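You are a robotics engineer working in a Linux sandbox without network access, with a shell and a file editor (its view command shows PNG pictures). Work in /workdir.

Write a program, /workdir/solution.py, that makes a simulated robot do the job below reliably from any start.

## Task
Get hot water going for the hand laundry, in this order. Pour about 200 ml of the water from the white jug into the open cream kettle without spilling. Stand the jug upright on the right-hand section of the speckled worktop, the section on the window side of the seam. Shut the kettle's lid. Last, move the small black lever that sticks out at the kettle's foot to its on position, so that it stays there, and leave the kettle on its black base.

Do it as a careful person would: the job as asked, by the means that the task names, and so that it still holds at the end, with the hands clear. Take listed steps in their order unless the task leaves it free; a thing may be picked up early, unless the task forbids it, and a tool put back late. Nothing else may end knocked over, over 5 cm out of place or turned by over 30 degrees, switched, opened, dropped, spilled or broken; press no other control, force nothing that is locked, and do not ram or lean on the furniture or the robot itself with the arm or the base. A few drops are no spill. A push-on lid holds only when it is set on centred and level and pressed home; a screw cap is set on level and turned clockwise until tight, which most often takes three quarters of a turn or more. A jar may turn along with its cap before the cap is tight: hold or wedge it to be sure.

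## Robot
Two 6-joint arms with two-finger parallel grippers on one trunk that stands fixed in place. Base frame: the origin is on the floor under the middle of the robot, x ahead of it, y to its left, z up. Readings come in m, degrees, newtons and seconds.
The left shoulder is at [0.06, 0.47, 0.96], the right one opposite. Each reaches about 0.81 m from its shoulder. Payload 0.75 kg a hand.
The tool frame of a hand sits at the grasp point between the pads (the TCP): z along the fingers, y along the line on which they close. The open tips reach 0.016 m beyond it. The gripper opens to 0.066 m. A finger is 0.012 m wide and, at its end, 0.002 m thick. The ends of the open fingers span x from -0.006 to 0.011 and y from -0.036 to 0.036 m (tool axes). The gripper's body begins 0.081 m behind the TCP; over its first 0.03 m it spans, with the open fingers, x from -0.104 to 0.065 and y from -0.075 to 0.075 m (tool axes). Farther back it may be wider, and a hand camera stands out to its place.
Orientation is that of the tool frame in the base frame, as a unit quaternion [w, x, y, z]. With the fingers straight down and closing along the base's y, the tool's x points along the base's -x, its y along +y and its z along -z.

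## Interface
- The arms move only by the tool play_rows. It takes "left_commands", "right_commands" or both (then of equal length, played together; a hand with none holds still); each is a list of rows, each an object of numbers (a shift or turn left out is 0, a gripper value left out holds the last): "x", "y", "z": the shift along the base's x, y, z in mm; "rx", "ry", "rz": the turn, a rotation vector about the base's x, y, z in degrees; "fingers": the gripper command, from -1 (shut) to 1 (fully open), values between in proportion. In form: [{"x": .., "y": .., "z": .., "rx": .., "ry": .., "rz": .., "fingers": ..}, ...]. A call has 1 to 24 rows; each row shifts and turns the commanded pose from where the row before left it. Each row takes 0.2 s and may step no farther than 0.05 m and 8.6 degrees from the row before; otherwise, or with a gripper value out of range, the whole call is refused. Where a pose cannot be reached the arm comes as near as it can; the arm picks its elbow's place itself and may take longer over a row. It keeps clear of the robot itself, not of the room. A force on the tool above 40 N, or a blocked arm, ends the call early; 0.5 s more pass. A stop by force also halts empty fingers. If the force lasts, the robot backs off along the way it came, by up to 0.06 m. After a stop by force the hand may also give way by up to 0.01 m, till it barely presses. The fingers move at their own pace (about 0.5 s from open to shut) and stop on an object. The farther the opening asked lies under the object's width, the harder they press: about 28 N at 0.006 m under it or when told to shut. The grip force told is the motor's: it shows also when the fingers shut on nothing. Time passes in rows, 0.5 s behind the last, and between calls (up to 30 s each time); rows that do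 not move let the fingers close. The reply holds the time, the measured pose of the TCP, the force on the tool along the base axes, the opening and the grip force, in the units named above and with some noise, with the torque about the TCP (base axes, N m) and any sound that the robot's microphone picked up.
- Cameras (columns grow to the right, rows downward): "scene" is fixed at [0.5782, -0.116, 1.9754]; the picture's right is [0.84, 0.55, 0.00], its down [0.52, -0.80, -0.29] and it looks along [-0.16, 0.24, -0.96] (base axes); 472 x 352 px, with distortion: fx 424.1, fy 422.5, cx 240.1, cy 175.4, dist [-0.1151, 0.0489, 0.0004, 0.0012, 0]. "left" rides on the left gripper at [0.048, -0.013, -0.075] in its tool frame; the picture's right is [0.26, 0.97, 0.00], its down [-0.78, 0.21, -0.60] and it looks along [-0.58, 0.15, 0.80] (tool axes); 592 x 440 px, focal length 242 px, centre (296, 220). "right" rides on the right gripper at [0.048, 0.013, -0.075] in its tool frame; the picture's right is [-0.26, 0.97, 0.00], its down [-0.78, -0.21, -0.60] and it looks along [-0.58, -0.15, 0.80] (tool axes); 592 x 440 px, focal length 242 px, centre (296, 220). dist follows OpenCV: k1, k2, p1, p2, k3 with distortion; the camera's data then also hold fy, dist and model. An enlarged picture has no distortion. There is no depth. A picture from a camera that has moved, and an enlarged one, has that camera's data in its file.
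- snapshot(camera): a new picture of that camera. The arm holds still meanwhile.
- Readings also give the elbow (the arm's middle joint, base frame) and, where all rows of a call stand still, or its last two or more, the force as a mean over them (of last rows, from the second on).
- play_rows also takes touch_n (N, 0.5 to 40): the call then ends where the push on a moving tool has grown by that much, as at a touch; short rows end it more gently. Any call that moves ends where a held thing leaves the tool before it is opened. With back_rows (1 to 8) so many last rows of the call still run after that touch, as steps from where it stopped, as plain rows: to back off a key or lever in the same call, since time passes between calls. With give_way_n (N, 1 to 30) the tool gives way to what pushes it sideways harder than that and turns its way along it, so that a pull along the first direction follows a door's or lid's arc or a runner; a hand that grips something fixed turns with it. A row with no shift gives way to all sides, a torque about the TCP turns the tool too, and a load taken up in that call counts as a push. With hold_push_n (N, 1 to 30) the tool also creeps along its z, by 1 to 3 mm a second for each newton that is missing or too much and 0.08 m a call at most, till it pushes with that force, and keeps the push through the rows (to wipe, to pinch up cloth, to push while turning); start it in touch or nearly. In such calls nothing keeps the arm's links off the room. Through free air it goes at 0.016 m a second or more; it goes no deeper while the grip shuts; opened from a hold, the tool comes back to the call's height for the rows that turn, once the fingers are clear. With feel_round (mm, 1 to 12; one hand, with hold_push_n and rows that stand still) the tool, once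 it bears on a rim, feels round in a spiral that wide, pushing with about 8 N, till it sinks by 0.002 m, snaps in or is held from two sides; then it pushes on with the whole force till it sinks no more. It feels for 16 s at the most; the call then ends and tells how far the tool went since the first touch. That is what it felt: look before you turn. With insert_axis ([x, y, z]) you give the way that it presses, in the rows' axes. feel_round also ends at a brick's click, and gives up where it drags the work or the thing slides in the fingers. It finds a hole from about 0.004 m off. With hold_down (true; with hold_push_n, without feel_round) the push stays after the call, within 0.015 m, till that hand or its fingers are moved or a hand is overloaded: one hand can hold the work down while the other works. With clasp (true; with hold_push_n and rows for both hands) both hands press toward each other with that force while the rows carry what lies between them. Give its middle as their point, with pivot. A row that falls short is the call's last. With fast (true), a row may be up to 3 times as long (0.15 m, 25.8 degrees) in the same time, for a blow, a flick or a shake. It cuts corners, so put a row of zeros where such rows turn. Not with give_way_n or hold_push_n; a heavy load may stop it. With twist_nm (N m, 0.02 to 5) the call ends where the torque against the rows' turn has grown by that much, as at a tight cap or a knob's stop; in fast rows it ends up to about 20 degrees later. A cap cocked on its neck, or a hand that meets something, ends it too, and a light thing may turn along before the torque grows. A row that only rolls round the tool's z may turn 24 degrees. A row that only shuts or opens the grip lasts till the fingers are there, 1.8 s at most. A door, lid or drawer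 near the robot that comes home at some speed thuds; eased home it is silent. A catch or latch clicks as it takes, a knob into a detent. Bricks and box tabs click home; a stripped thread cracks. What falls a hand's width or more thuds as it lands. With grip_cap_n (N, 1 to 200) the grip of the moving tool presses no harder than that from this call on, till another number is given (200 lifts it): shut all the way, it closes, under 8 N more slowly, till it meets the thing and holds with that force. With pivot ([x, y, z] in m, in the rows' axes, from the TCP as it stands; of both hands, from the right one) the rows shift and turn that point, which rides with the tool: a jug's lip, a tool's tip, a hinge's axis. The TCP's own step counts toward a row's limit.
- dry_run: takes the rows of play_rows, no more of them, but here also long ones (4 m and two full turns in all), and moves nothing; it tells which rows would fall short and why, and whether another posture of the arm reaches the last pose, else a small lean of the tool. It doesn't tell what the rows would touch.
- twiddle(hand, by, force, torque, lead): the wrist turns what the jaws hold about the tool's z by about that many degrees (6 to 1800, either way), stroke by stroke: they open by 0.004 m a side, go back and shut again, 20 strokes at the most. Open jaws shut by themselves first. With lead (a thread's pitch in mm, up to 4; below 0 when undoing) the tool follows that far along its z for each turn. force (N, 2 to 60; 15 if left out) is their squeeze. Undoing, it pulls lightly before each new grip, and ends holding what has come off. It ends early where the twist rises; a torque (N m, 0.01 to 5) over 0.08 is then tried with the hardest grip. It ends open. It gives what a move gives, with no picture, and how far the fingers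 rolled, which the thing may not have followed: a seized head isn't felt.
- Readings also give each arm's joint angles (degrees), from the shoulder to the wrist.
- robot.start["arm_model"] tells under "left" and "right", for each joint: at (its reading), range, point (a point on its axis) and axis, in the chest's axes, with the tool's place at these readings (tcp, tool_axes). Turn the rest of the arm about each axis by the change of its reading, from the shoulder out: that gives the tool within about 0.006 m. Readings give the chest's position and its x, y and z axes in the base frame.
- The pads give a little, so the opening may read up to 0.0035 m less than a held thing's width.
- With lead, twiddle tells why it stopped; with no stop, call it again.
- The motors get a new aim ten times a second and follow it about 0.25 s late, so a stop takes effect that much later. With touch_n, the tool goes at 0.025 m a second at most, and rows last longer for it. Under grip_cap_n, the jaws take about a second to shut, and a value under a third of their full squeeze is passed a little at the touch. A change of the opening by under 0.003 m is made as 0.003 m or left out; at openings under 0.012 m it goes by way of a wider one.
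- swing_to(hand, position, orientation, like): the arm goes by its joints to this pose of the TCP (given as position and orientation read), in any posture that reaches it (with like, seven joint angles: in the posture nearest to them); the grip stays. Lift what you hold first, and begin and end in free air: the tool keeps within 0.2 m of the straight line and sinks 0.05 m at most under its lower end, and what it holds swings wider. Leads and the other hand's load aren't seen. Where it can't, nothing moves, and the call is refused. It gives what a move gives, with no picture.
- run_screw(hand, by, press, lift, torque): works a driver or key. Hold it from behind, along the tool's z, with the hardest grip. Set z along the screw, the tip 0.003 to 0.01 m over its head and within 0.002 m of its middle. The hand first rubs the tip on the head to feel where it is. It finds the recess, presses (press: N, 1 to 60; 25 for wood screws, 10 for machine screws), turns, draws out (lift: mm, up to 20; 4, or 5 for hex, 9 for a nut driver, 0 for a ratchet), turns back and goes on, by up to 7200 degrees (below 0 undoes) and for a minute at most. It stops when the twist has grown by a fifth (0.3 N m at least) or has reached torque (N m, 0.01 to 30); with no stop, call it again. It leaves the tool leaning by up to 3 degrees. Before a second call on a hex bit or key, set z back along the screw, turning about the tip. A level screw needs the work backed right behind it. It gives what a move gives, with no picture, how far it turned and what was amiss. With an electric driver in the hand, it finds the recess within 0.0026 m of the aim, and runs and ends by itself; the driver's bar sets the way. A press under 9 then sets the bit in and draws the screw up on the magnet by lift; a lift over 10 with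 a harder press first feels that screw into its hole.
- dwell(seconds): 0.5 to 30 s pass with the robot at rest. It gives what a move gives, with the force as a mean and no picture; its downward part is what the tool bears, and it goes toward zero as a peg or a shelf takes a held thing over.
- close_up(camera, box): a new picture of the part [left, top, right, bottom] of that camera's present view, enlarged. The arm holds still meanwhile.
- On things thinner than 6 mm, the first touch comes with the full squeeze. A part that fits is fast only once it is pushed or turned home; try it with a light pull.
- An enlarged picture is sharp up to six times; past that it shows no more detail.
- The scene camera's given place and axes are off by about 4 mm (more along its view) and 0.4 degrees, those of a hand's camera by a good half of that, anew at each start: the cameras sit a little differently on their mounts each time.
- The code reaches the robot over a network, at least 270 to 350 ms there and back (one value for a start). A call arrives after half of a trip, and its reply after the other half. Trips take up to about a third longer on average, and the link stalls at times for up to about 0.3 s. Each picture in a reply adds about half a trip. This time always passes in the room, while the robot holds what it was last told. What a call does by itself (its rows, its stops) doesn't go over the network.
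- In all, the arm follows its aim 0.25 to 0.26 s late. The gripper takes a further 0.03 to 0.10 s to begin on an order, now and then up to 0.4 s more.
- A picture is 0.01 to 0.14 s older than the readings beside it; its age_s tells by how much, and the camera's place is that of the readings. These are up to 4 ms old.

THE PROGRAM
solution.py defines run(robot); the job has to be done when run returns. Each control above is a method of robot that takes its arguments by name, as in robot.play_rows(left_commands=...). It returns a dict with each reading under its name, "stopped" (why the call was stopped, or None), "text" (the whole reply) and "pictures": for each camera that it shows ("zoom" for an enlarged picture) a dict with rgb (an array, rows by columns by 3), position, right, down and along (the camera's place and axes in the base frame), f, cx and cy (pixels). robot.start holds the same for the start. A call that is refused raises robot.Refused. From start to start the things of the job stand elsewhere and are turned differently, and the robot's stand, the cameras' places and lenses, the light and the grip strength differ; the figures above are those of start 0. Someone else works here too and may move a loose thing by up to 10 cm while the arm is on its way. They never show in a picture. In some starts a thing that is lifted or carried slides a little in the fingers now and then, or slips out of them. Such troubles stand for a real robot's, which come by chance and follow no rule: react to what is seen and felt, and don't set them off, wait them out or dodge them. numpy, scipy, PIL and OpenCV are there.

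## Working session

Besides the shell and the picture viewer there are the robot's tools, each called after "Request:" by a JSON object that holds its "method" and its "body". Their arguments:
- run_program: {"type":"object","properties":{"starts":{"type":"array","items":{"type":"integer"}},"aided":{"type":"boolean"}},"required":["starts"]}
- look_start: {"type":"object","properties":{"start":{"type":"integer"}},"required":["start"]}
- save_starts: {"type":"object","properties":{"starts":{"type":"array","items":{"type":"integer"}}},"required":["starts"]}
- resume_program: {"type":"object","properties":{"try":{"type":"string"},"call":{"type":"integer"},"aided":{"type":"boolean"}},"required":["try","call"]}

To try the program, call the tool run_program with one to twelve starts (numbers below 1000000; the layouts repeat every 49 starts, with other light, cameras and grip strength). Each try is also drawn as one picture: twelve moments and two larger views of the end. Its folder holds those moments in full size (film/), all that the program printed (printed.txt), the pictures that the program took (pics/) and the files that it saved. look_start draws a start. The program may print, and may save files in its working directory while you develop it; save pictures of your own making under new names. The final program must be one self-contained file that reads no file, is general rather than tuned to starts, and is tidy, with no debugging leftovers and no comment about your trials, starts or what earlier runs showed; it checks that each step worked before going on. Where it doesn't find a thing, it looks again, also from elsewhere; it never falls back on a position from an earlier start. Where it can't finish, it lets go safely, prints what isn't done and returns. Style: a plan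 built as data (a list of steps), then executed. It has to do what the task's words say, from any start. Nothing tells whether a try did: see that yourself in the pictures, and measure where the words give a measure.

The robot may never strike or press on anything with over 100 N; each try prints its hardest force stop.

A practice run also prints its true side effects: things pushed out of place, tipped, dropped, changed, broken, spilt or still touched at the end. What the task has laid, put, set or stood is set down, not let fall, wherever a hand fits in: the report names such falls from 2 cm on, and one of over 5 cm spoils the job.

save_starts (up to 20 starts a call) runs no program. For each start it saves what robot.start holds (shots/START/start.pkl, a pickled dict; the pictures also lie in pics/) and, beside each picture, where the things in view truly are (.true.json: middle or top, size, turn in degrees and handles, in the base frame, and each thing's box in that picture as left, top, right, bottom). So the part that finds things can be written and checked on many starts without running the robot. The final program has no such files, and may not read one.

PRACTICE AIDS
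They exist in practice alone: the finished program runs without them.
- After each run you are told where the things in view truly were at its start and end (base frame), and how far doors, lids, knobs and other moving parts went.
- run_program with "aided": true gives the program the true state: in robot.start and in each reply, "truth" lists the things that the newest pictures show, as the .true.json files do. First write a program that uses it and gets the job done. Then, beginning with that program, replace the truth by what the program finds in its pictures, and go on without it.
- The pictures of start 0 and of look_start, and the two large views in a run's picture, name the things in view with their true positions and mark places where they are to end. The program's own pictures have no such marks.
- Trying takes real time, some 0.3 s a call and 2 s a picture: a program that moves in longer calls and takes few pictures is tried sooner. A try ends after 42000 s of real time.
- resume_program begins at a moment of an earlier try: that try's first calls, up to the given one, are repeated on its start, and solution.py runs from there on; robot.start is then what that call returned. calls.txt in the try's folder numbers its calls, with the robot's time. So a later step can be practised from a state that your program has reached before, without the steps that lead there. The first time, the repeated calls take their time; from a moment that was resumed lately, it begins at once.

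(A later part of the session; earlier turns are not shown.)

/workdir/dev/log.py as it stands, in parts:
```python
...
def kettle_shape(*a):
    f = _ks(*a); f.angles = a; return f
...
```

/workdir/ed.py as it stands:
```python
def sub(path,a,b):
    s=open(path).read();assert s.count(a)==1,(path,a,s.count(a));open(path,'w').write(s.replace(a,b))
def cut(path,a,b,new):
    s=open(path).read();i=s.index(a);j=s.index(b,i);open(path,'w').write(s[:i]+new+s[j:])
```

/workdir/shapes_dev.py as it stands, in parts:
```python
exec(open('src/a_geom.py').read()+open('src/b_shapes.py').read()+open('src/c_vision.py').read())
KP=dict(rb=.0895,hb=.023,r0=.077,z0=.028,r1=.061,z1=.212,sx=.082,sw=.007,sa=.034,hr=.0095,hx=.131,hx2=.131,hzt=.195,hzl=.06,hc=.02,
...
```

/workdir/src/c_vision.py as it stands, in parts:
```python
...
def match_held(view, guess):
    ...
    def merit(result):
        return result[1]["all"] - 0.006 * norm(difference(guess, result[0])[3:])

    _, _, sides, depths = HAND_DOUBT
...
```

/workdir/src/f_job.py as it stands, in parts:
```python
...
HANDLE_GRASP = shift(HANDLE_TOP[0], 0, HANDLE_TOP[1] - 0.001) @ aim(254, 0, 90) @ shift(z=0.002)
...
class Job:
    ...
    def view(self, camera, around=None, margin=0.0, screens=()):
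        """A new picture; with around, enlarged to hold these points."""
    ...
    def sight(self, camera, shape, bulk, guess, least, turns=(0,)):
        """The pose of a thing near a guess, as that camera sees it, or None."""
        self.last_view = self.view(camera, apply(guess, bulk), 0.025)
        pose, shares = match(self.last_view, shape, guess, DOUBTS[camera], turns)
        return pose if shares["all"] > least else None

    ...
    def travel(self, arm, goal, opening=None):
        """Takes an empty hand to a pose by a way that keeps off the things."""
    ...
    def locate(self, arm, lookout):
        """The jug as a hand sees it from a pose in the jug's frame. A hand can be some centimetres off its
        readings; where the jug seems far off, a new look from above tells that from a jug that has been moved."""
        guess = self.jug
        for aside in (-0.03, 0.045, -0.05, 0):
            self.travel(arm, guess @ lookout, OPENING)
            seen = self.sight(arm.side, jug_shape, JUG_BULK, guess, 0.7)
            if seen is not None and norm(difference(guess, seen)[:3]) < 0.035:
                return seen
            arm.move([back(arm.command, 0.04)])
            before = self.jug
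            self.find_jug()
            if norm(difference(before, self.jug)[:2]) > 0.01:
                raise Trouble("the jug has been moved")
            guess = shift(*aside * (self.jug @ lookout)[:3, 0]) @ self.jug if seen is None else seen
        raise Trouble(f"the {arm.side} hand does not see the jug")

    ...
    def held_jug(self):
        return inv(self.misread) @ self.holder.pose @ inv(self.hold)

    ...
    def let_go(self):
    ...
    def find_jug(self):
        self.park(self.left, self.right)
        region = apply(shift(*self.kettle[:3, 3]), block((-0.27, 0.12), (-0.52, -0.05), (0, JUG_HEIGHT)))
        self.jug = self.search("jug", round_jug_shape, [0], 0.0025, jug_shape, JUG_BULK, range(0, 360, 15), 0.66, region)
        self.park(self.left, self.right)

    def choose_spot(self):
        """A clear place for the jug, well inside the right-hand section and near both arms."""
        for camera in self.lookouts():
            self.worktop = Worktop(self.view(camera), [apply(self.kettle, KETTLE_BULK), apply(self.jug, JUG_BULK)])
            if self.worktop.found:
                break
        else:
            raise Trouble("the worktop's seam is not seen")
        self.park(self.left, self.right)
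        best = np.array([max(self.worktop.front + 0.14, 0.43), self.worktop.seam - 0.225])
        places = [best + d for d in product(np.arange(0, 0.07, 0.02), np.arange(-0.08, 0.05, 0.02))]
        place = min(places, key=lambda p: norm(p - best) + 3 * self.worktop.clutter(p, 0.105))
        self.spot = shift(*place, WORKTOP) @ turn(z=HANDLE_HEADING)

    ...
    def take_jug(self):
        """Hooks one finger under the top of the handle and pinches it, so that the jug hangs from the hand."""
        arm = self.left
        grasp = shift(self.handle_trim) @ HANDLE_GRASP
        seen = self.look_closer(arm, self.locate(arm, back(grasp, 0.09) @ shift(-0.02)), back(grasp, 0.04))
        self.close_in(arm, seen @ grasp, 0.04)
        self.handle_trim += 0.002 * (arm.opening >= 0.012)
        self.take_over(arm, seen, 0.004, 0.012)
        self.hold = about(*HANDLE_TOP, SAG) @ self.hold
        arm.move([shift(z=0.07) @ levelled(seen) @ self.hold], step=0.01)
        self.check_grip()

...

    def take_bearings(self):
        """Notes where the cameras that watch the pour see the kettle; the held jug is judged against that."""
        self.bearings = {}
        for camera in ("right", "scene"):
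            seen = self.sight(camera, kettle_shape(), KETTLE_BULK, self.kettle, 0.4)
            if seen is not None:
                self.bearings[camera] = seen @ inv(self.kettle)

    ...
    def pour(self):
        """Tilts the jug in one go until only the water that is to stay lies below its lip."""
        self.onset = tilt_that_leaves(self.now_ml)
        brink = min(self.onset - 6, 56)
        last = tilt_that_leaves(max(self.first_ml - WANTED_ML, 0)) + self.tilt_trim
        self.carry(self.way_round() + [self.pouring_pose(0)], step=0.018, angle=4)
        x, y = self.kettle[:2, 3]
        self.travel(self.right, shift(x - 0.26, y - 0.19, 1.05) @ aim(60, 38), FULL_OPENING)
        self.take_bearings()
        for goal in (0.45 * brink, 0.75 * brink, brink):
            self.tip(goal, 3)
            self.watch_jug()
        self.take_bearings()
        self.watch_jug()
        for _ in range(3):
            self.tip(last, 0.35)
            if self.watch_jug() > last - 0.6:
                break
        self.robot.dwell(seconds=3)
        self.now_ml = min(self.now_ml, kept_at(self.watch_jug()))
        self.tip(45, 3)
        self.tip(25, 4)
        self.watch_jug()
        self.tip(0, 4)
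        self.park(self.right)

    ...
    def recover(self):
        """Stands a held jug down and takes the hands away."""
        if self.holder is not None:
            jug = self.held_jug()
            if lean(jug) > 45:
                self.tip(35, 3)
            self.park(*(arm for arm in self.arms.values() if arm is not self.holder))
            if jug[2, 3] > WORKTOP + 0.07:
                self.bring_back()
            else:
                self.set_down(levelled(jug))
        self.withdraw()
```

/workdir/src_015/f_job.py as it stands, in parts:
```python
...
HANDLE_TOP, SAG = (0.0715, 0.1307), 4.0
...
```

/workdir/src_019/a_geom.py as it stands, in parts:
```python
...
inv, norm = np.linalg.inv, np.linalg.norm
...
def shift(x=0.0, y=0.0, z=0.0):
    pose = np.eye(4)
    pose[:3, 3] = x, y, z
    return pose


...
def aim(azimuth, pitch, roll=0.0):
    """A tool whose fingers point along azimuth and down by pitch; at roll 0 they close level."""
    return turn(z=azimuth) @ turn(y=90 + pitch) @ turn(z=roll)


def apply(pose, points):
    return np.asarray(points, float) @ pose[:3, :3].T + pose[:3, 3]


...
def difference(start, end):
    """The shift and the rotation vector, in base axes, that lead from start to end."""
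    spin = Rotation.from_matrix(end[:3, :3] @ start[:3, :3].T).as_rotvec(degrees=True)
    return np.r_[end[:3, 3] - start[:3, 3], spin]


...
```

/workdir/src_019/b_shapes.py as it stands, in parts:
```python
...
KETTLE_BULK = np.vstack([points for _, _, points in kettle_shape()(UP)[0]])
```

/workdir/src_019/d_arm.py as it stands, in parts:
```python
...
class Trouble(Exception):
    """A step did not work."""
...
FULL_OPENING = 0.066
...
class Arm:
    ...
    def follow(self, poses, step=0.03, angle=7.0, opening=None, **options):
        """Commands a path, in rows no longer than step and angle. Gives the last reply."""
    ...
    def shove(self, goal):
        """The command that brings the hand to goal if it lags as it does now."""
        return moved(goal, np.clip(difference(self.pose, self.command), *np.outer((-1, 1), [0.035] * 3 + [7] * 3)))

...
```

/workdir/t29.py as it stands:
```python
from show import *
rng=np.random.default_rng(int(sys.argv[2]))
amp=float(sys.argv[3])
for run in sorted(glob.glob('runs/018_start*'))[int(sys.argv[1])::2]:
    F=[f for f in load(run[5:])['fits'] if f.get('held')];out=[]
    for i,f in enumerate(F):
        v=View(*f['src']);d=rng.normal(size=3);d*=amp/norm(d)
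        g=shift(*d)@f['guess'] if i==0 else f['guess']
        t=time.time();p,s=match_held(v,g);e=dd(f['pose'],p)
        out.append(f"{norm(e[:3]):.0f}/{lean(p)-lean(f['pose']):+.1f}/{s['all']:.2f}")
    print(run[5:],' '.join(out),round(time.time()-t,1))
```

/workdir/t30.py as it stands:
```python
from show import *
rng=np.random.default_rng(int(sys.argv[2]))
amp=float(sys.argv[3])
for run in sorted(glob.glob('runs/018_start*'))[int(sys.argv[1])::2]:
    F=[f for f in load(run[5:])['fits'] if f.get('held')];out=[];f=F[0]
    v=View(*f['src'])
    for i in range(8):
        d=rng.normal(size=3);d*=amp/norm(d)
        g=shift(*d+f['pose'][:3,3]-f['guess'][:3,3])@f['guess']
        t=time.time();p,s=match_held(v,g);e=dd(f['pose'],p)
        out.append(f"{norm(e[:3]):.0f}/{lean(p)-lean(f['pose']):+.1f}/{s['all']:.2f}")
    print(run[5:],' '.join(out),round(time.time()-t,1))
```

View /workdir/v/a.png

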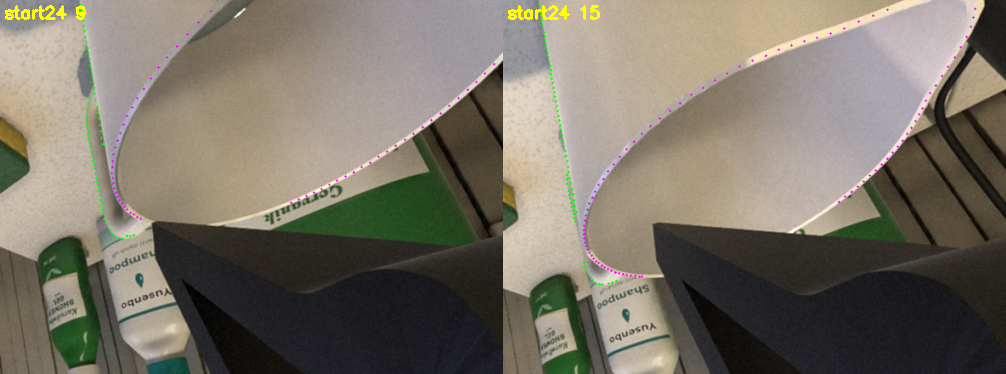

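```bash
cd /workdir && python - <<'E'
from ed import sub, cut
V='src/c_vision.py';F='src/f_job.py'
sub(V,'''        return result[1]["all"] - 0.006 * norm(difference(guess, result[0])[3:])
''','''        pose, shares = result
        ranges = [norm(apply(jug, [HANDLE_TOP[0], 0, HANDLE_TOP[1]]) - view.eye) for jug in (guess, pose)]
        return shares["all"] - 0.006 * norm(difference(guess, pose)[3:]) - min(4 * abs(ranges[1] - ranges[0]), 0.08)
''')
sub(F,'''            before = self.jug
            self.find_jug()
            if norm(difference(before, self.jug)[:2]) > 0.01:
                raise Trouble("the jug has been moved")
''','''            self.confirm_jug()
''')
sub(F,'''    def choose_spot(self):''','''    def confirm_jug(self):
        before = self.jug
        self.find_jug()
        if norm(difference(before, self.jug) / ([0.01] * 3 + [10] * 3)) > 1:
            raise Trouble("the jug has been moved")

    def choose_spot(self):''')
sub(F,'''        arm = self.left
        grasp = shift(self.handle_trim) @ HANDLE_GRASP
''','''        self.confirm_jug()
        arm, grasp = self.left, shift(self.handle_trim) @ HANDLE_GRASP
''')
cut(F,'''        x, y = self.kettle[:2, 3]
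        self.travel(self.right, shift(x''','''        for goal in (0.45''','''        self.post_watcher()
''')
sub(F,'''    def take_bearings(self):''','''    def post_watcher(self):
        """Puts the right hand where its camera sees the kettle and, between its fingers, the tilted jug."""
        post = shift(*self.kettle[:3, 3]) @ shift(-0.26, -0.19, 0.28) @ aim(65, 38)
        self.travel(self.right, post, FULL_OPENING)
        seen = self.sight("right", kettle_shape(), KETTLE_BULK, self.kettle, 0.4)
        if seen is not None:
            self.right.follow([self.right.shove(seen @ inv(self.kettle) @ post)], step=0.02, angle=4)
        self.take_bearings()

    def take_bearings(self):''')
sub(F,'''        if self.holder is not None:
            jug = self.held_jug()''','''        if self.holder is not None and self.holder.opening < 0.002:
            self.let_go()
        if self.holder is not None:
            jug = self.held_jug()''')
E
(python t30.py 0 1 0.045 & python t30.py 1 2 0.045; wait); sed 's/018_start/020_start/' t29.py > t33.py; (python t33.py 0 1 0.0 & python t33.py 1 2 0.0; wait)
```

```text
018_start15 0/-0.0/0.81 0/-0.0/0.81 0/-0.0/0.81 0/-0.0/0.81 0/-0.0/0.81 0/-0.0/0.81 0/-0.0/0.81 0/-0.0/0.81 1.6
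018_start25 0/-0.0/0.81 0/-0.0/0.81 0/-0.0/0.79 0/-0.0/0.81 0/-0.0/0.81 0/-0.0/0.80 0/-0.0/0.81 0/-0.0/0.81 1.6
018_start3 0/-0.0/0.76 0/-0.0/0.75 0/-0.0/0.76 0/-0.0/0.76 0/-0.0/0.76 0/-0.0/0.76 0/-0.0/0.76 0/-0.0/0.76 1.5
018_start6 0/-0.0/0.75 0/-0.0/0.75 0/-0.0/0.75 0/-0.0/0.75 0/-0.0/0.75 0/-0.0/0.75 0/-0.0/0.75 0/-0.0/0.75 1.5
018_start1 0/-0.0/0.79 0/-0.0/0.78 0/-0.0/0.79 0/-0.0/0.79 0/-0.0/0.79 0/-0.0/0.79 0/-0.0/0.79 0/-0.0/0.79 1.6
018_start21 0/+0.0/0.77 0/+0.0/0.77 0/+0.0/0.77 0/+0.0/0.77 0/+0.0/0.77 0/+0.0/0.77 0/+0.0/0.77 0/+0.0/0.77 1.7
018_start26 3/-0.4/0.75 3/-0.4/0.75 3/-0.4/0.75 3/-0.4/0.75 3/-0.4/0.73 3/-0.4/0.75 3/-0.4/0.75 3/-0.4/0.75 1.5
018_start4 0/+0.0/0.80 0/+0.0/0.80 0/-0.0/0.80 0/+0.0/0.80 0/+0.0/0.80 0/+0.0/0.80 0/+0.0/0.80 0/+0.0/0.80 1.5
020_start18 0/+0.0/0.81 0/-0.0/0.76 0/-0.0/0.73 0/+0.0/0.72 0/+0.0/0.74 0/-0.0/0.77 0/+0.0/0.75 0/+0.0/0.77 1.5
020_start22 0/+0.0/0.82 0/+0.0/0.77 0/+0.0/0.82 0/+0.0/0.83 0/+0.0/0.77 0/+0.0/0.82 0/-0.0/0.81 0/+0.0/0.80 1.6
020_start24 1/+0.2/0.75 0/+0.0/0.75 14/-1.4/0.65 9/+0.1/0.64 0/+0.0/0.67 0/+0.0/0.67 0/+0.0/0.70 6/-0.4/0.76 1.5
020_start28 0/+0.0/0.79 0/+0.0/0.76 0/+0.0/0.71 0/+0.0/0.74 0/+0.0/0.71 0/+0.0/0.69 0/-0.0/0.78 1.6
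020_start30 0/+0.0/0.72 0/-0.0/0.75 0/+0.0/0.72 0/-0.0/0.72 0/+0.0/0.72 0/+0.0/0.70 0/+0.0/0.70 0/+0.0/0.77 1.6
020_start8 0/+0.0/0.78 0/+0.0/0.75 0/+0.0/0.71 0/+0.0/0.71 0/+0.0/0.69 0/+0.0/0.67 0/+0.0/0.78 1.6
020_start12 0/+0.0/0.72 0/+0.0/0.75 0/-0.0/0.72 0/+0.0/0.71 0/+0.0/0.72 0/+0.0/0.72 0/+0.0/0.72 0/+0.0/0.78 1.6
020_start20 0/+0.0/0.75 0/+0.0/0.76 0/-0.0/0.75 0/-0.0/0.70 0/+0.0/0.74 0/+0.0/0.74 0/-0.0/0.79 1.6
020_start23 0/+0.0/0.74 0/+0.0/0.79 0/+0.0/0.73 0/+0.3/0.72 0/+0.0/0.69 0/+0.0/0.68 0/+0.0/0.84 1.6
020_start27 0/+0.0/0.75 0/-0.0/0.77 0/+0.0/0.70 0/+0.0/0.69 0/+0.0/0.71 0/+0.0/0.74 0/+0.0/0.74 0/-0.0/0.73 0/-0.0/0.79 1.5
020_start29 0/+0.0/0.83 0/+0.0/0.78 0/+0.0/0.76 0/+0.0/0.77 0/-0.0/0.77 13/-0.9/0.76 8/-0.1/0.79 1.6
020_start31 0/+0.0/0.76 0/+0.0/0.80 0/+0.0/0.77 0/-0.0/0.77 0/+0.0/0.76 0/+0.0/0.73 0/-0.0/0.79 1.7
```

```bash
cd /workdir && ls && wc -l src/* && cat build.py && python build.py log tail && wc solution.py
```

```text
base.py
build.py
calib.py
dev
ed.py
ex.py
gauge.py
geo.py
held.py
jugfit.py
lib0.py
lib1.py
mkexp.py
mont.py
pics
plan1.py
rep.py
rimfit.py
rp.py
runs
shapes_dev.py
shots
show.py
solution.py
src
src_015
src_019
start0
summ.py
t1.py
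t10.py
t11.py
t12.py
t13.py
t14.py
t15.py
t16.py
t17.py
t18.py
t19.py
t2.py
t20.py
t21.py
t22.py
t23.py
t24.py
t25.py
t26.py
t27.py
t28.py
t29.py
t3.py
t30.py
t31.py
t32.py
t33.py
t4.py
t5.py
t6.py
t7.py
t8.py
t9.py
v
wet.py
   64 src/a_geom.py
  112 src/b_shapes.py
  260 src/c_vision.py
  115 src/d_arm.py
   77 src/e_measure.py
  520 src/f_job.py
   53 src/g_plan.py
 1201 total
import sys,glob
parts=sorted(glob.glob('src/*.py'))+['dev/'+a+'.py' for a in sys.argv[1:]]
open('solution.py','w').write(''.join(open(p).read() for p in parts))
 1302  7867 65303 solution.py
```

```bash
cd /workdir && cat src/f_job.py
```

```text
# ---------------------------------------------------------------- the job

WANTED_ML, SHORT_ML = 200.0, 22.0
DOUBTS = {"scene": SCENE_DOUBT, "left": HAND_DOUBT, "right": HAND_DOUBT}
HANDLE_GRASP = shift(HANDLE_TOP[0], 0, HANDLE_TOP[1] - 0.001) @ aim(254, 0, 90) @ shift(z=0.002)
HANDLE_HEADING, POUR_HEADING, OPENING, SAG = 105.0, -50.0, 0.05, 4.0
LIP_TILTS = (0, 22, 40, 50, 60, 70, 82)
LIP_SHORT = (0.11, 0.085, 0.055, 0.035, 0.026, 0.023, 0.022)
LIP_ABOVE = (0.09, 0.08, 0.062, 0.04, 0.024, 0.016, 0.012)
HAND_BALLS = np.array([[x, side * y, z, radius] for side in (-1, 1) for x, y, z, radius in (
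    (0, 0.025, 0, 0.018), (0, 0.04, -0.045, 0.035), (-0.055, 0.03, -0.125, 0.052), (0.02, 0.03, -0.12, 0.05),
    (0, 0, -0.2, 0.06))])


def back(pose, distance):
    return pose @ shift(z=-distance)


def rim_pinch(side, way, pitch):
    """The tool, in the jug's frame, with one finger inside the wall and one outside."""
    return (turn(z=side) @ shift(0.058, 0, JUG_HEIGHT - 0.016) @ turn(y=3.8) @ aim(way, pitch)
            @ shift(z=0.016 / np.sin(np.radians(pitch)) - 0.016))


def slide_path(start, place, angle):
    """A standing jug's poses as it is drawn to a place and, a little later, turned by angle."""
    return [shift(*min(1, t / 0.6) * (place - start[:2, 3])) @ start @ turn(z=angle * max(0, (t - 0.2) / 0.8))
            for t in np.linspace(0, 1, 16)]


class Job:
    def __init__(self, robot):
        self.robot = robot
        self.left, self.right = Arm(robot, "left"), Arm(robot, "right")
        self.arms = {"left": self.left, "right": self.right}
        self.first_views = {camera: View(robot.start["pictures"][camera]) for camera in ("scene", "left", "right")}
        self.first_poses = {side: arm.pose for side, arm in self.arms.items()}
        self.kettle = self.jug = self.worktop = self.spot = None
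        self.holder = self.hold = self.misread = None
        self.last_view, self.bearings = None, {}
        self.first_ml = self.now_ml = self.onset = None
        self.tilt_trim = self.handle_trim = 0.0

    # ------------------------------------------------------------ looking

    def view(self, camera, around=None, margin=0.0, screens=()):
        """A new picture; with around, enlarged to hold these points."""
        screens = list(screens) + (self.arms[camera].fingers() if camera in self.arms else [])
        if around is not None:
            points = np.vstack([around + d for d in margin * np.vstack([np.eye(3), -np.eye(3)])])
            if camera in self.arms:
                points = apply(self.first_poses[camera] @ inv(self.arms[camera].pose), points)
            first = self.first_views[camera]
            pixels = np.clip(first.project(points), 0, first.size)
            low, high = pixels.min(0), pixels.max(0)
            half = first.size / 2 * np.clip(((high - low) / first.size).max(), 1 / 6, 1)
            middle = np.clip((low + high) / 2, half, first.size - half)
            if half[0] < 0.45 * first.size[0]:
                box = [int(v) for v in np.r_[middle - half, middle + half]]
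                return View(self.robot.close_up(camera=camera, box=box)["pictures"]["zoom"], screens)
        return View(self.robot.snapshot(camera=camera)["pictures"][camera], screens)

    def sight(self, camera, shape, bulk, guess, least, turns=(0,)):
        """The pose of a thing near a guess, as that camera sees it, or None."""
        self.last_view = self.view(camera, apply(guess, bulk), 0.025)
        pose, shares = match(self.last_view, shape, guess, DOUBTS[camera], turns)
        return pose if shares["all"] > least else None

    def lookouts(self):
        """The cameras in turn, each brought to where it overlooks the worktop."""
        yield "scene"
        for side, y, azimuth in (("right", -0.25, 45), ("left", 0.25, -30), ("right", -0.2, 20), ("left", 0.4, -20)):
            arm = self.arms[side]
            self.travel(arm, shift(0.32, y, 1.13) @ aim(azimuth, 68), FULL_OPENING)
            yield side
            self.travel(arm, arm.rest)

    def search(self, name, rough_shape, yaws, grain, shape, bulk, turns, least, region):
        """Finds a thing that stands anywhere on the worktop."""
        for camera in self.lookouts():
            view = self.view(camera, region if camera == "scene" else None)
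            doubt = DOUBTS[camera]._replace(reach=0.02, sides=(0.0,), depths=(0.0,))
            fits = [match(view, shape, place, doubt, turns) for place in scan(view, rough_shape, yaws, grain)]
            for guess, _ in sorted(fits, key=lambda result: -result[1]["all"])[:2]:
                pose = self.sight(camera, shape, bulk, guess, least, turns)
                if pose is not None and lean(pose) < 12 and abs(pose[2, 3] - WORKTOP) < 0.05:
                    return levelled(shift(z=WORKTOP - pose[2, 3]) @ pose if camera != "scene"
                                    else stood(view, pose, WORKTOP))
        raise Trouble(f"the {name} is not seen standing on the worktop")

    # ------------------------------------------------------------ moving

    def gap(self, pose, jug=None):
        """How far a hand at this pose keeps from the worktop, the kettle, what stands behind it, and a jug."""
        balls, radii = apply(pose, HAND_BALLS[:, :3]), HAND_BALLS[:, 3]
        gaps = [balls[:, 2] - WORKTOP - 0.01]
        posts = [(jug, 0, 0.065, JUG_HEIGHT), (jug, 0.085, 0.015, 0.137)] if jug is not None else []
        if self.kettle is not None:
            posts += [(self.kettle, 0, 0.075, KETTLE_HEIGHT), (self.kettle, 0.115, 0.025, KETTLE_HEIGHT),
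                      (self.kettle, 0.055, 0.055, 0.33)]
            behind = balls[:, 0] - self.kettle[0, 3]
            gaps += [0.13 - behind, np.maximum(0.05 - behind, WORKTOP + 0.59 - balls[:, 2])]
        for thing, x, radius, height in posts:
            out = norm(balls[:, :2] - apply(thing, [x, 0, 0])[:2], axis=1) - radius
            up = balls[:, 2] - WORKTOP - height
            gaps.append(np.hypot(np.maximum(out, 0), np.maximum(up, 0)) + np.minimum(np.maximum(out, up), 0))
        return float(np.min(np.array(gaps) - radii))

    def travel(self, arm, goal, opening=None):
        """Takes an empty hand to a pose by a way that keeps off the things."""
        start = arm.command
        if norm(difference(start, goal) / ([0.002] * 3 + [1] * 3)) < 1 and opening is None:
            return
        wanted = min(0.035, self.gap(start, self.jug), self.gap(goal, self.jug)) - 0.003
        ways = []
        for rise, home in product((0, 0.04, 0.09, 0.15), ([], [arm.tucked(start), arm.tucked(goal)])):
            first, last = (shift(z=rise * 0.7) @ back(pose, rise * 0.7) for pose in (start, goal))
            stops = [first] + home + [last]
            path = between(start, first, 3 * bool(rise))
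            path += [pose for a, b in zip(stops, stops[1:]) for pose in arm.by_joints(a, b)]
            path += between(last, goal, 3 * bool(rise))
            if not rise or min(arm.ease(first), arm.ease(last)) > -0.1:
                ways.append((min(wanted, *(self.gap(pose, self.jug) for pose in path)), -len(path), path))
        gap, _, path = max(ways, key=lambda way: way[:2])
        if gap < min(wanted, 0.01):
            raise Trouble(f"the {arm.side} arm finds no free way")
        arm.move(path, step=0.04, angle=8, opening=opening)

    def park(self, *arms):
        for arm in arms:
            self.travel(arm, arm.rest)

    def locate(self, arm, lookout):
        """The jug as a hand sees it from a pose in the jug's frame. A hand can be some centimetres off its
        readings; where the jug seems far off, a new look from above tells that from a jug that has been moved."""
        guess = self.jug
        for aside in (-0.03, 0.045, -0.05, 0):
            self.travel(arm, guess @ lookout, OPENING)
            seen = self.sight(arm.side, jug_shape, JUG_BULK, guess, 0.7)
            if seen is not None and norm(difference(guess, seen)[:3]) < 0.035:
                return seen
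            arm.move([back(arm.command, 0.04)])
            self.confirm_jug()
            guess = shift(*aside * (self.jug @ lookout)[:3, 0]) @ self.jug if seen is None else seen
        raise Trouble(f"the {arm.side} hand does not see the jug")

    def look_closer(self, arm, first, lookout):
        arm.move([arm.shove(first @ back(lookout, 0.02)), arm.shove(first @ lookout)], step=0.02)
        seen = self.sight(arm.side, jug_shape, JUG_BULK, first, 0.7)
        if seen is None or norm(difference(first, seen)[:3]) > 0.025:
            arm.move([back(arm.command, 0.05)])
            raise Trouble("the jug is not where it was")
        return seen

    def close_in(self, arm, grasp, stand_off):
        arm.settle(back(grasp, stand_off), 2, 0.003)
        arm.move([arm.shove(back(grasp, 0.012))], step=0.012)
        arm.settle(grasp)
        arm.grip(0)

    def take_over(self, arm, seen, thinnest, thickest):
        """Notes how the shut fingers hold the jug; lets go again unless they hold something this thick."""
        self.holder, self.hold = arm, inv(levelled(seen)) @ arm.pose
        self.misread = shift(*difference(self.jug, seen)[:3])
        if not thinnest < arm.opening < thickest:
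            self.let_go()
            raise Trouble("the fingers did not close on the jug as they should")

    def hand_for(self, jug):
        """The pose that the holding hand reads when the jug is at this pose."""
        return self.misread @ jug @ self.hold

    def held_jug(self):
        return inv(self.misread) @ self.holder.pose @ inv(self.hold)

    def set_down(self, place):
        """Lowers the held jug until the worktop bears it, lets go and draws the hand back."""
        place = shift(z=WORKTOP - place[2, 3]) @ place
        arm, goal = self.holder, self.hand_for(place)
        arm.move([arm.shove(shift(z=0.02) @ goal)], step=0.012, angle=4)
        heights = [arm.pose[2, 3] - goal[2, 3]]
        while len(heights) < 20 and heights[-1] > -0.03:
            if arm.follow([shift(z=-0.005) @ arm.command], step=0.003)["short"]:
                break
            heights.append(arm.pose[2, 3] - goal[2, 3])
            stalled = len(heights) > 3 and heights[-4] - heights[-1] < 0.005
            if stalled and (heights[-1] < 0.012 or arm.pose[2, 3] - arm.command[2, 3] > 0.015):
                break
        if heights[-1] > 0.04:
            raise Trouble("the jug does not come down on the worktop")
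        self.let_go()
        self.jug = place

    def let_go(self):
        arm, self.holder = self.holder, None
        stand = arm.pose
        arm.move([shift(z=stand[2, 3] - arm.command[2, 3]) @ arm.command], step=0.008)
        arm.grip(OPENING)
        arm.move([shift(z=0.008) @ back(arm.command, 0.018)], step=0.008)
        arm.move([arm.shove(back(stand, 0.04))], step=0.012)
        arm.move([back(arm.command, 0.04)], step=0.02)

    # ------------------------------------------------------------ steps

    def find_kettle(self):
        self.park(self.left, self.right)
        self.kettle = self.search("kettle", kettle_shape(), range(0, 360, 30), 0.005, kettle_shape(), KETTLE_BULK,
                                  range(-30, 31, 10), 0.42, None)

    def find_jug(self):
        self.park(self.left, self.right)
        region = apply(shift(*self.kettle[:3, 3]), block((-0.27, 0.12), (-0.52, -0.05), (0, JUG_HEIGHT)))
        self.jug = self.search("jug", round_jug_shape, [0], 0.0025, jug_shape, JUG_BULK, range(0, 360, 15), 0.66, region)
        self.park(self.left, self.right)

    def confirm_jug(self):
        before = self.jug
        self.find_jug()
        if norm(difference(before, self.jug) / ([0.01] * 3 + [10] * 3)) > 1:
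            raise Trouble("the jug has been moved")

    def choose_spot(self):
        """A clear place for the jug, well inside the right-hand section and near both arms."""
        for camera in self.lookouts():
            self.worktop = Worktop(self.view(camera), [apply(self.kettle, KETTLE_BULK), apply(self.jug, JUG_BULK)])
            if self.worktop.found:
                break
        else:
            raise Trouble("the worktop's seam is not seen")
        self.park(self.left, self.right)
        best = np.array([max(self.worktop.front + 0.14, 0.43), self.worktop.seam - 0.225])
        places = [best + d for d in product(np.arange(0, 0.07, 0.02), np.arange(-0.08, 0.05, 0.02))]
        place = min(places, key=lambda p: norm(p - best) + 3 * self.worktop.clutter(p, 0.105))
        self.spot = shift(*place, WORKTOP) @ turn(z=HANDLE_HEADING)

    def ready(self):
        """Whether the left hand can take the jug by its handle as it stands."""
        grasp = self.jug @ HANDLE_GRASP
        poses = [grasp, back(grasp, 0.08), shift(z=0.05) @ grasp]
        return (abs(wrap(heading(self.jug[:3, 0]) - HANDLE_HEADING)) < 35
                and min(self.left.ease(pose) for pose in poses) > 0.3
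                and min(self.gap(pose) for pose in poses) > 0.015
                and self.top_view(self.left) is not None)

    def best_stroke(self):
        """The arm, the pinch on the rim and the turn that bring the jug nearest to the spot."""
        needed = wrap(HANDLE_HEADING - heading(self.jug[:3, 0]))
        place, strokes = self.spot[:2, 3], []
        arrived = shift(*place - self.jug[:2, 3]) @ self.jug
        sides = [sign * side for sign in (-1, 1) for side in range(42, 133, 10)]
        for arm, side, way, pitch in product(self.arms.values(), sides, (-90, 90), (35, 45, 55, 65)):
            pinch = rim_pinch(side, way, pitch)
            poses = self.jug @ pinch, back(self.jug @ pinch, 0.09)
            ease = min(map(arm.ease, poses))
            if ease < 0 or min(map(self.gap, poses)) < 0.015:
                continue
            for angle in np.r_[np.linspace(needed, 0, 13), np.linspace(needed - np.sign(needed) * 360, 0, 19)[:-3]]:
                least = min(ease, arm.ease(arrived @ turn(z=angle) @ pinch))
                if least >= 0:
                    left_over = abs(wrap(needed - angle))
                    cost = (left_over + 40 * (left_over > 20) + 0.1 * abs(angle) + 0.4 * abs(pitch - 55)
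                            + 40 * (1 - least) ** 2)
                    strokes.append((cost, arm, pinch, angle))
        for _, arm, pinch, angle in sorted(strokes, key=lambda stroke: stroke[0]):
            path = [pose @ pinch for pose in slide_path(self.jug, place, angle)]
            if all(arm.ease(pose) >= 0 and self.gap(pose) > 0.015 for pose in path + [back(path[-1], 0.09)]):
                return arm, pinch, angle
        raise Trouble("no hand reaches the jug's rim")

    def present_jug(self):
        """Moves and turns the jug by its rim until its handle points toward the left hand."""
        for _ in range(5):
            if self.ready() if self.short_of_water() else not self.jug_is_needed():
                return
            arm, pinch, angle = self.best_stroke()
            seen = self.locate(arm, back(pinch, 0.09))
            self.close_in(arm, seen @ pinch, 0.09)
            self.take_over(arm, seen, 0.001, 0.02)
            path = slide_path(self.jug @ turn(z=heading((inv(self.jug) @ seen)[:3, 0])), self.spot[:2, 3], angle)
            lifted = [self.hand_for(shift(z=0.014) @ pose) for pose in path]
            arm.move([lifted[0]], step=0.008)
            arm.settle(lifted[0], 2, 0.004)
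            lag = shift(z=arm.command[2, 3] - arm.pose[2, 3])
            arm.move([lag @ pose for pose in lifted], step=0.015, angle=5)
            self.set_down(path[-1])
            self.find_jug()
        raise Trouble("the jug's handle does not come round")

    def top_view(self, arm):
        """A pose from which a hand's camera looks down on the far wall inside the jug, or None."""
        mouth = apply(self.jug, [0, 0, JUG_HEIGHT])
        toward = heading(mouth - arm.shoulder)
        offset = shift(0.044, -0.017 * np.sign(arm.shoulder[1]), -0.141)
        poses = [shift(*mouth) @ aim(toward + d, 73) @ offset for d in (0, 20, -20)]
        return next((pose for pose in poses if arm.ease(pose) > 0 and self.gap(pose, self.jug) > 0.02), None)

    def read_level(self):
        levels = []
        for arm in (self.left, self.right):
            pose = self.top_view(arm)
            if pose is None:
                continue
            self.travel(arm, pose, FULL_OPENING)
            seen = self.sight(arm.side, jug_shape, JUG_BULK, self.jug, 0.55)
            level = None if seen is None else water_level(self.last_view, seen)
            levels += [] if level is None else [level]
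            self.park(arm)
        if levels:
            self.now_ml = volume(np.mean(levels))
        elif self.first_ml is None:
            raise Trouble("the water in the jug is not seen")
        if self.first_ml is None:
            self.first_ml = self.now_ml

    def take_jug(self):
        """Hooks one finger under the top of the handle and pinches it, so that the jug hangs from the hand."""
        self.confirm_jug()
        arm, grasp = self.left, shift(self.handle_trim) @ HANDLE_GRASP
        seen = self.look_closer(arm, self.locate(arm, back(grasp, 0.09) @ shift(-0.02)), back(grasp, 0.04))
        self.close_in(arm, seen @ grasp, 0.04)
        self.handle_trim += 0.002 * (arm.opening >= 0.012)
        self.take_over(arm, seen, 0.004, 0.012)
        self.hold = about(*HANDLE_TOP, SAG) @ self.hold
        arm.move([shift(z=0.07) @ levelled(seen) @ self.hold], step=0.01)
        self.check_grip()

    def check_grip(self):
        if self.holder.opening < 0.004:
            self.let_go()
            raise Trouble("the jug has left the fingers")

    def pouring_pose(self, tilt):
        """The jug with its lip at the kettle's mouth, the nearer and lower the more it is tilted."""
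        short = np.interp(tilt + max(0, 60 - self.onset), LIP_TILTS, LIP_SHORT)
        above = np.interp(tilt, LIP_TILTS, LIP_ABOVE)
        return (shift(*self.kettle[:3, 3]) @ turn(z=POUR_HEADING) @ shift(-short, 0, KETTLE_HEIGHT + above)
                @ turn(z=180) @ turn(y=-tilt) @ shift(*np.negative(JUG_LIP)))

    def way_round(self):
        """The upright jug's poses on its way round the front of the kettle."""
        return [shift(*self.kettle[:3, 3]) @ shift(*place) @ turn(z=azimuth) for place, azimuth in (
            ((-0.18, -0.2, 0.1), 110), ((-0.19, -0.04, 0.16), 112), ((-0.18, 0.07, 0.165), 120))]

    def carry(self, poses, **options):
        self.left.move([self.hand_for(pose) for pose in poses], **options)
        self.check_grip()

    def post_watcher(self):
        """Puts the right hand where its camera sees the kettle and, between its fingers, the tilted jug."""
        post = shift(*self.kettle[:3, 3]) @ shift(-0.26, -0.19, 0.28) @ aim(65, 38)
        self.travel(self.right, post, FULL_OPENING)
        seen = self.sight("right", kettle_shape(), KETTLE_BULK, self.kettle, 0.4)
        if seen is not None:
            self.right.follow([self.right.shove(seen @ inv(self.kettle) @ post)], step=0.02, angle=4)
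        self.take_bearings()

    def take_bearings(self):
        """Notes where the cameras that watch the pour see the kettle; the held jug is judged against that."""
        self.bearings = {}
        for camera in ("right", "scene"):
            seen = self.sight(camera, kettle_shape(), KETTLE_BULK, self.kettle, 0.4)
            if seen is not None:
                self.bearings[camera] = seen @ inv(self.kettle)

    def watch_jug(self):
        """Sees how the jug hangs beside the kettle and corrects the hold by it. Gives its tilt."""
        for camera, offset in self.bearings.items():
            hand = offset @ inv(self.misread) @ self.left.pose
            guess = hand @ inv(self.hold)
            screens = [apply(hand, piece) for piece in GRIPPER] + [apply(offset @ self.kettle, KETTLE_BODY)]
            jug, shares = match_held(self.view(camera, apply(guess, JUG_BULK), 0.025, screens), guess)
            if shares["all"] > 0.55:
                self.hold = inv(jug) @ hand
                return lean(inv(offset) @ jug)
        raise Trouble("the jug is not seen beside the kettle")

    def tip(self, goal, pace):
        """Tilts the jug to goal, by pace degrees a row."""
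        arm = self.left
        path = [self.hand_for(self.pouring_pose(tilt)) for tilt in np.linspace(lean(self.held_jug()), goal, 5)[1:]]
        arm.move([arm.shove(pose) for pose in path], step=0.003 * pace + 0.004, angle=pace)
        self.check_grip()

    def pour(self):
        """Tilts the jug in one go until only the water that is to stay lies below its lip."""
        self.onset = tilt_that_leaves(self.now_ml)
        brink = min(self.onset - 6, 56)
        last = tilt_that_leaves(max(self.first_ml - WANTED_ML, 0)) + self.tilt_trim
        self.carry(self.way_round() + [self.pouring_pose(0)], step=0.018, angle=4)
        self.post_watcher()
        for goal in (0.45 * brink, 0.75 * brink, brink):
            self.tip(goal, 3)
            self.watch_jug()
        self.take_bearings()
        self.watch_jug()
        for _ in range(3):
            self.tip(last, 0.35)
            if self.watch_jug() > last - 0.6:
                break
        self.robot.dwell(seconds=3)
        self.now_ml = min(self.now_ml, kept_at(self.watch_jug()))
        self.tip(45, 3)
        self.tip(25, 4)
        self.watch_jug()
        self.tip(0, 4)
        self.park(self.right)

    def bring_back(self):
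        y = self.held_jug()[1, 3]
        self.carry([pose for pose in self.way_round()[::-1] if pose[1, 3] < y] + [shift(z=0.06) @ self.spot],
                   step=0.02, angle=5)
        self.set_down(self.spot)

    def stand_jug(self):
        self.bring_back()
        self.find_jug()
        if not self.worktop.bears(self.jug[:2, 3], 0.07):
            raise Trouble("the jug does not stand well inside the right-hand section")

    def check_amount(self):
        self.read_level()
        if self.short_of_water():
            self.tilt_trim = min(self.tilt_trim + tilt_that_leaves(max(self.first_ml - WANTED_ML, 0))
                                 - tilt_that_leaves(self.now_ml), 6)
            raise Trouble(f"only {self.first_ml - self.now_ml:.0f} ml are poured")

    def sight_kettle(self, pose, *shapes):
        """The fits of these shapes of the kettle to what the left hand sees from a pose."""
        self.travel(self.left, pose, FULL_OPENING)
        self.last_view = view = self.view("left", apply(self.kettle, KETTLE_BULK), 0.025)
        fits = [match(view, shape, self.kettle, HAND_DOUBT) for shape in shapes]
        if max(shares["all"] for _, shares in fits) < 0.45:
            raise Trouble("the kettle is not where it was")
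        return fits

    def sight_lid(self):
        """The kettle as the left hand sees it, and whether its lid is down."""
        lookout = shift(*self.kettle[:3, 3]) @ shift(-0.19, -0.05, 0.31) @ aim(12, 56)
        (shut, if_shut), (opened, if_open) = self.sight_kettle(lookout, kettle_shape(0), kettle_shape())
        return (shut, True) if if_shut.get("lid", 0) > if_open.get("lid", 0) + 0.25 else (opened, False)

    def press(self, goal, clicks):
        """Presses straight down with the left fingertips, harder and harder, until there is a new click."""
        arm = self.left
        while arm.clicks == clicks and arm.pose[2, 3] - arm.command[2, 3] < 0.06 and arm.pose[2, 3] > goal[2, 3] - 0.02:
            drift = np.clip(goal[:2, 3] - arm.pose[:2, 3], -0.003, 0.003)
            if arm.follow([shift(*0.6 * drift, -0.005) @ arm.command], step=0.003)["short"]:
                break
        arm.move([shift(z=0.07) @ arm.pose], step=0.02)
        return arm.clicks > clicks

    def shut_lid(self):
        arm, clicks = self.left, self.left.clicks
        seen, was_down = self.sight_lid()
        near = np.sign(apply(inv(seen), arm.shoulder)[1])

        def fingertip(angle, off, aside=0.029):
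            point = apply(seen @ about(*LID_HINGE, angle), [-0.02, near * aside, 0.225 + off])
            return back(shift(*point) @ aim(12, 52), 0.016)

        if not was_down:
            arm.move([fingertip(LID_OPEN, 0.04, 0.13), fingertip(LID_OPEN, 0.035)], step=0.02, opening=0)
            arm.settle(fingertip(LID_OPEN, 0.03), 2, 0.004)
            arm.move([fingertip(angle, 0.002) for angle in np.linspace(LID_OPEN, 12, 11)], step=0.008)
        else:
            arm.move([fingertip(0, 0.04)], step=0.015, opening=0)
        above = fingertip(0, 0)
        above[2, 3] = arm.pose[2, 3]
        arm.settle(above, 1, 0.005)
        clicked = self.press(fingertip(0, 0), clicks)
        if not self.sight_lid()[1]:
            raise Trouble("the lid is still open")
        if not was_down and not clicked:
            raise Trouble("the lid's catch was not heard")

    def switch_on(self):
        arm = self.left
        paddle = turn(z=LEVER_SIDE) @ shift(0.115, 0, 0.04)
        toward = heading(-(self.kettle @ paddle)[:3, 0]) - 15

        def fingertip(kettle, height):
            return back(shift(*(kettle @ paddle)[:3, 3]) @ shift(z=height) @ aim(toward, 45), 0.016)

        lookout = back(fingertip(self.kettle, 0.04), 0.08)
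        (seen, _), = self.sight_kettle(lookout, kettle_shape(0))
        if not lamp_is_lit(self.last_view, seen):
            arm.move([arm.shove(back(fingertip(seen, 0.03), 0.02))], step=0.015, opening=0)
            arm.settle(fingertip(seen, 0.022))
            self.press(shift(z=-0.01) @ fingertip(seen, 0), arm.clicks)
            (seen, _), = self.sight_kettle(lookout, kettle_shape(0, LEVER_ON))
            if not lamp_is_lit(self.last_view, seen):
                raise Trouble("the lever's lamp is dark")

    def withdraw(self):
        self.park(self.left, self.right)

    # ------------------------------------------------------------ when a step is needed, and after trouble

    def short_of_water(self):
        return self.first_ml is None or self.first_ml - self.now_ml < min(WANTED_ML, self.first_ml - 15) - SHORT_ML

    def jug_is_needed(self):
        return self.short_of_water() or not self.worktop.bears(self.jug[:2, 3], 0.07)

    def recover(self):
        """Stands a held jug down and takes the hands away."""
        if self.holder is not None and self.holder.opening < 0.002:
            self.let_go()
        if self.holder is not None:
            jug = self.held_jug()
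            if lean(jug) > 45:
                self.tip(35, 3)
            self.park(*(arm for arm in self.arms.values() if arm is not self.holder))
            if jug[2, 3] > WORKTOP + 0.07:
                self.bring_back()
            else:
                self.set_down(levelled(jug))
        self.withdraw()
```

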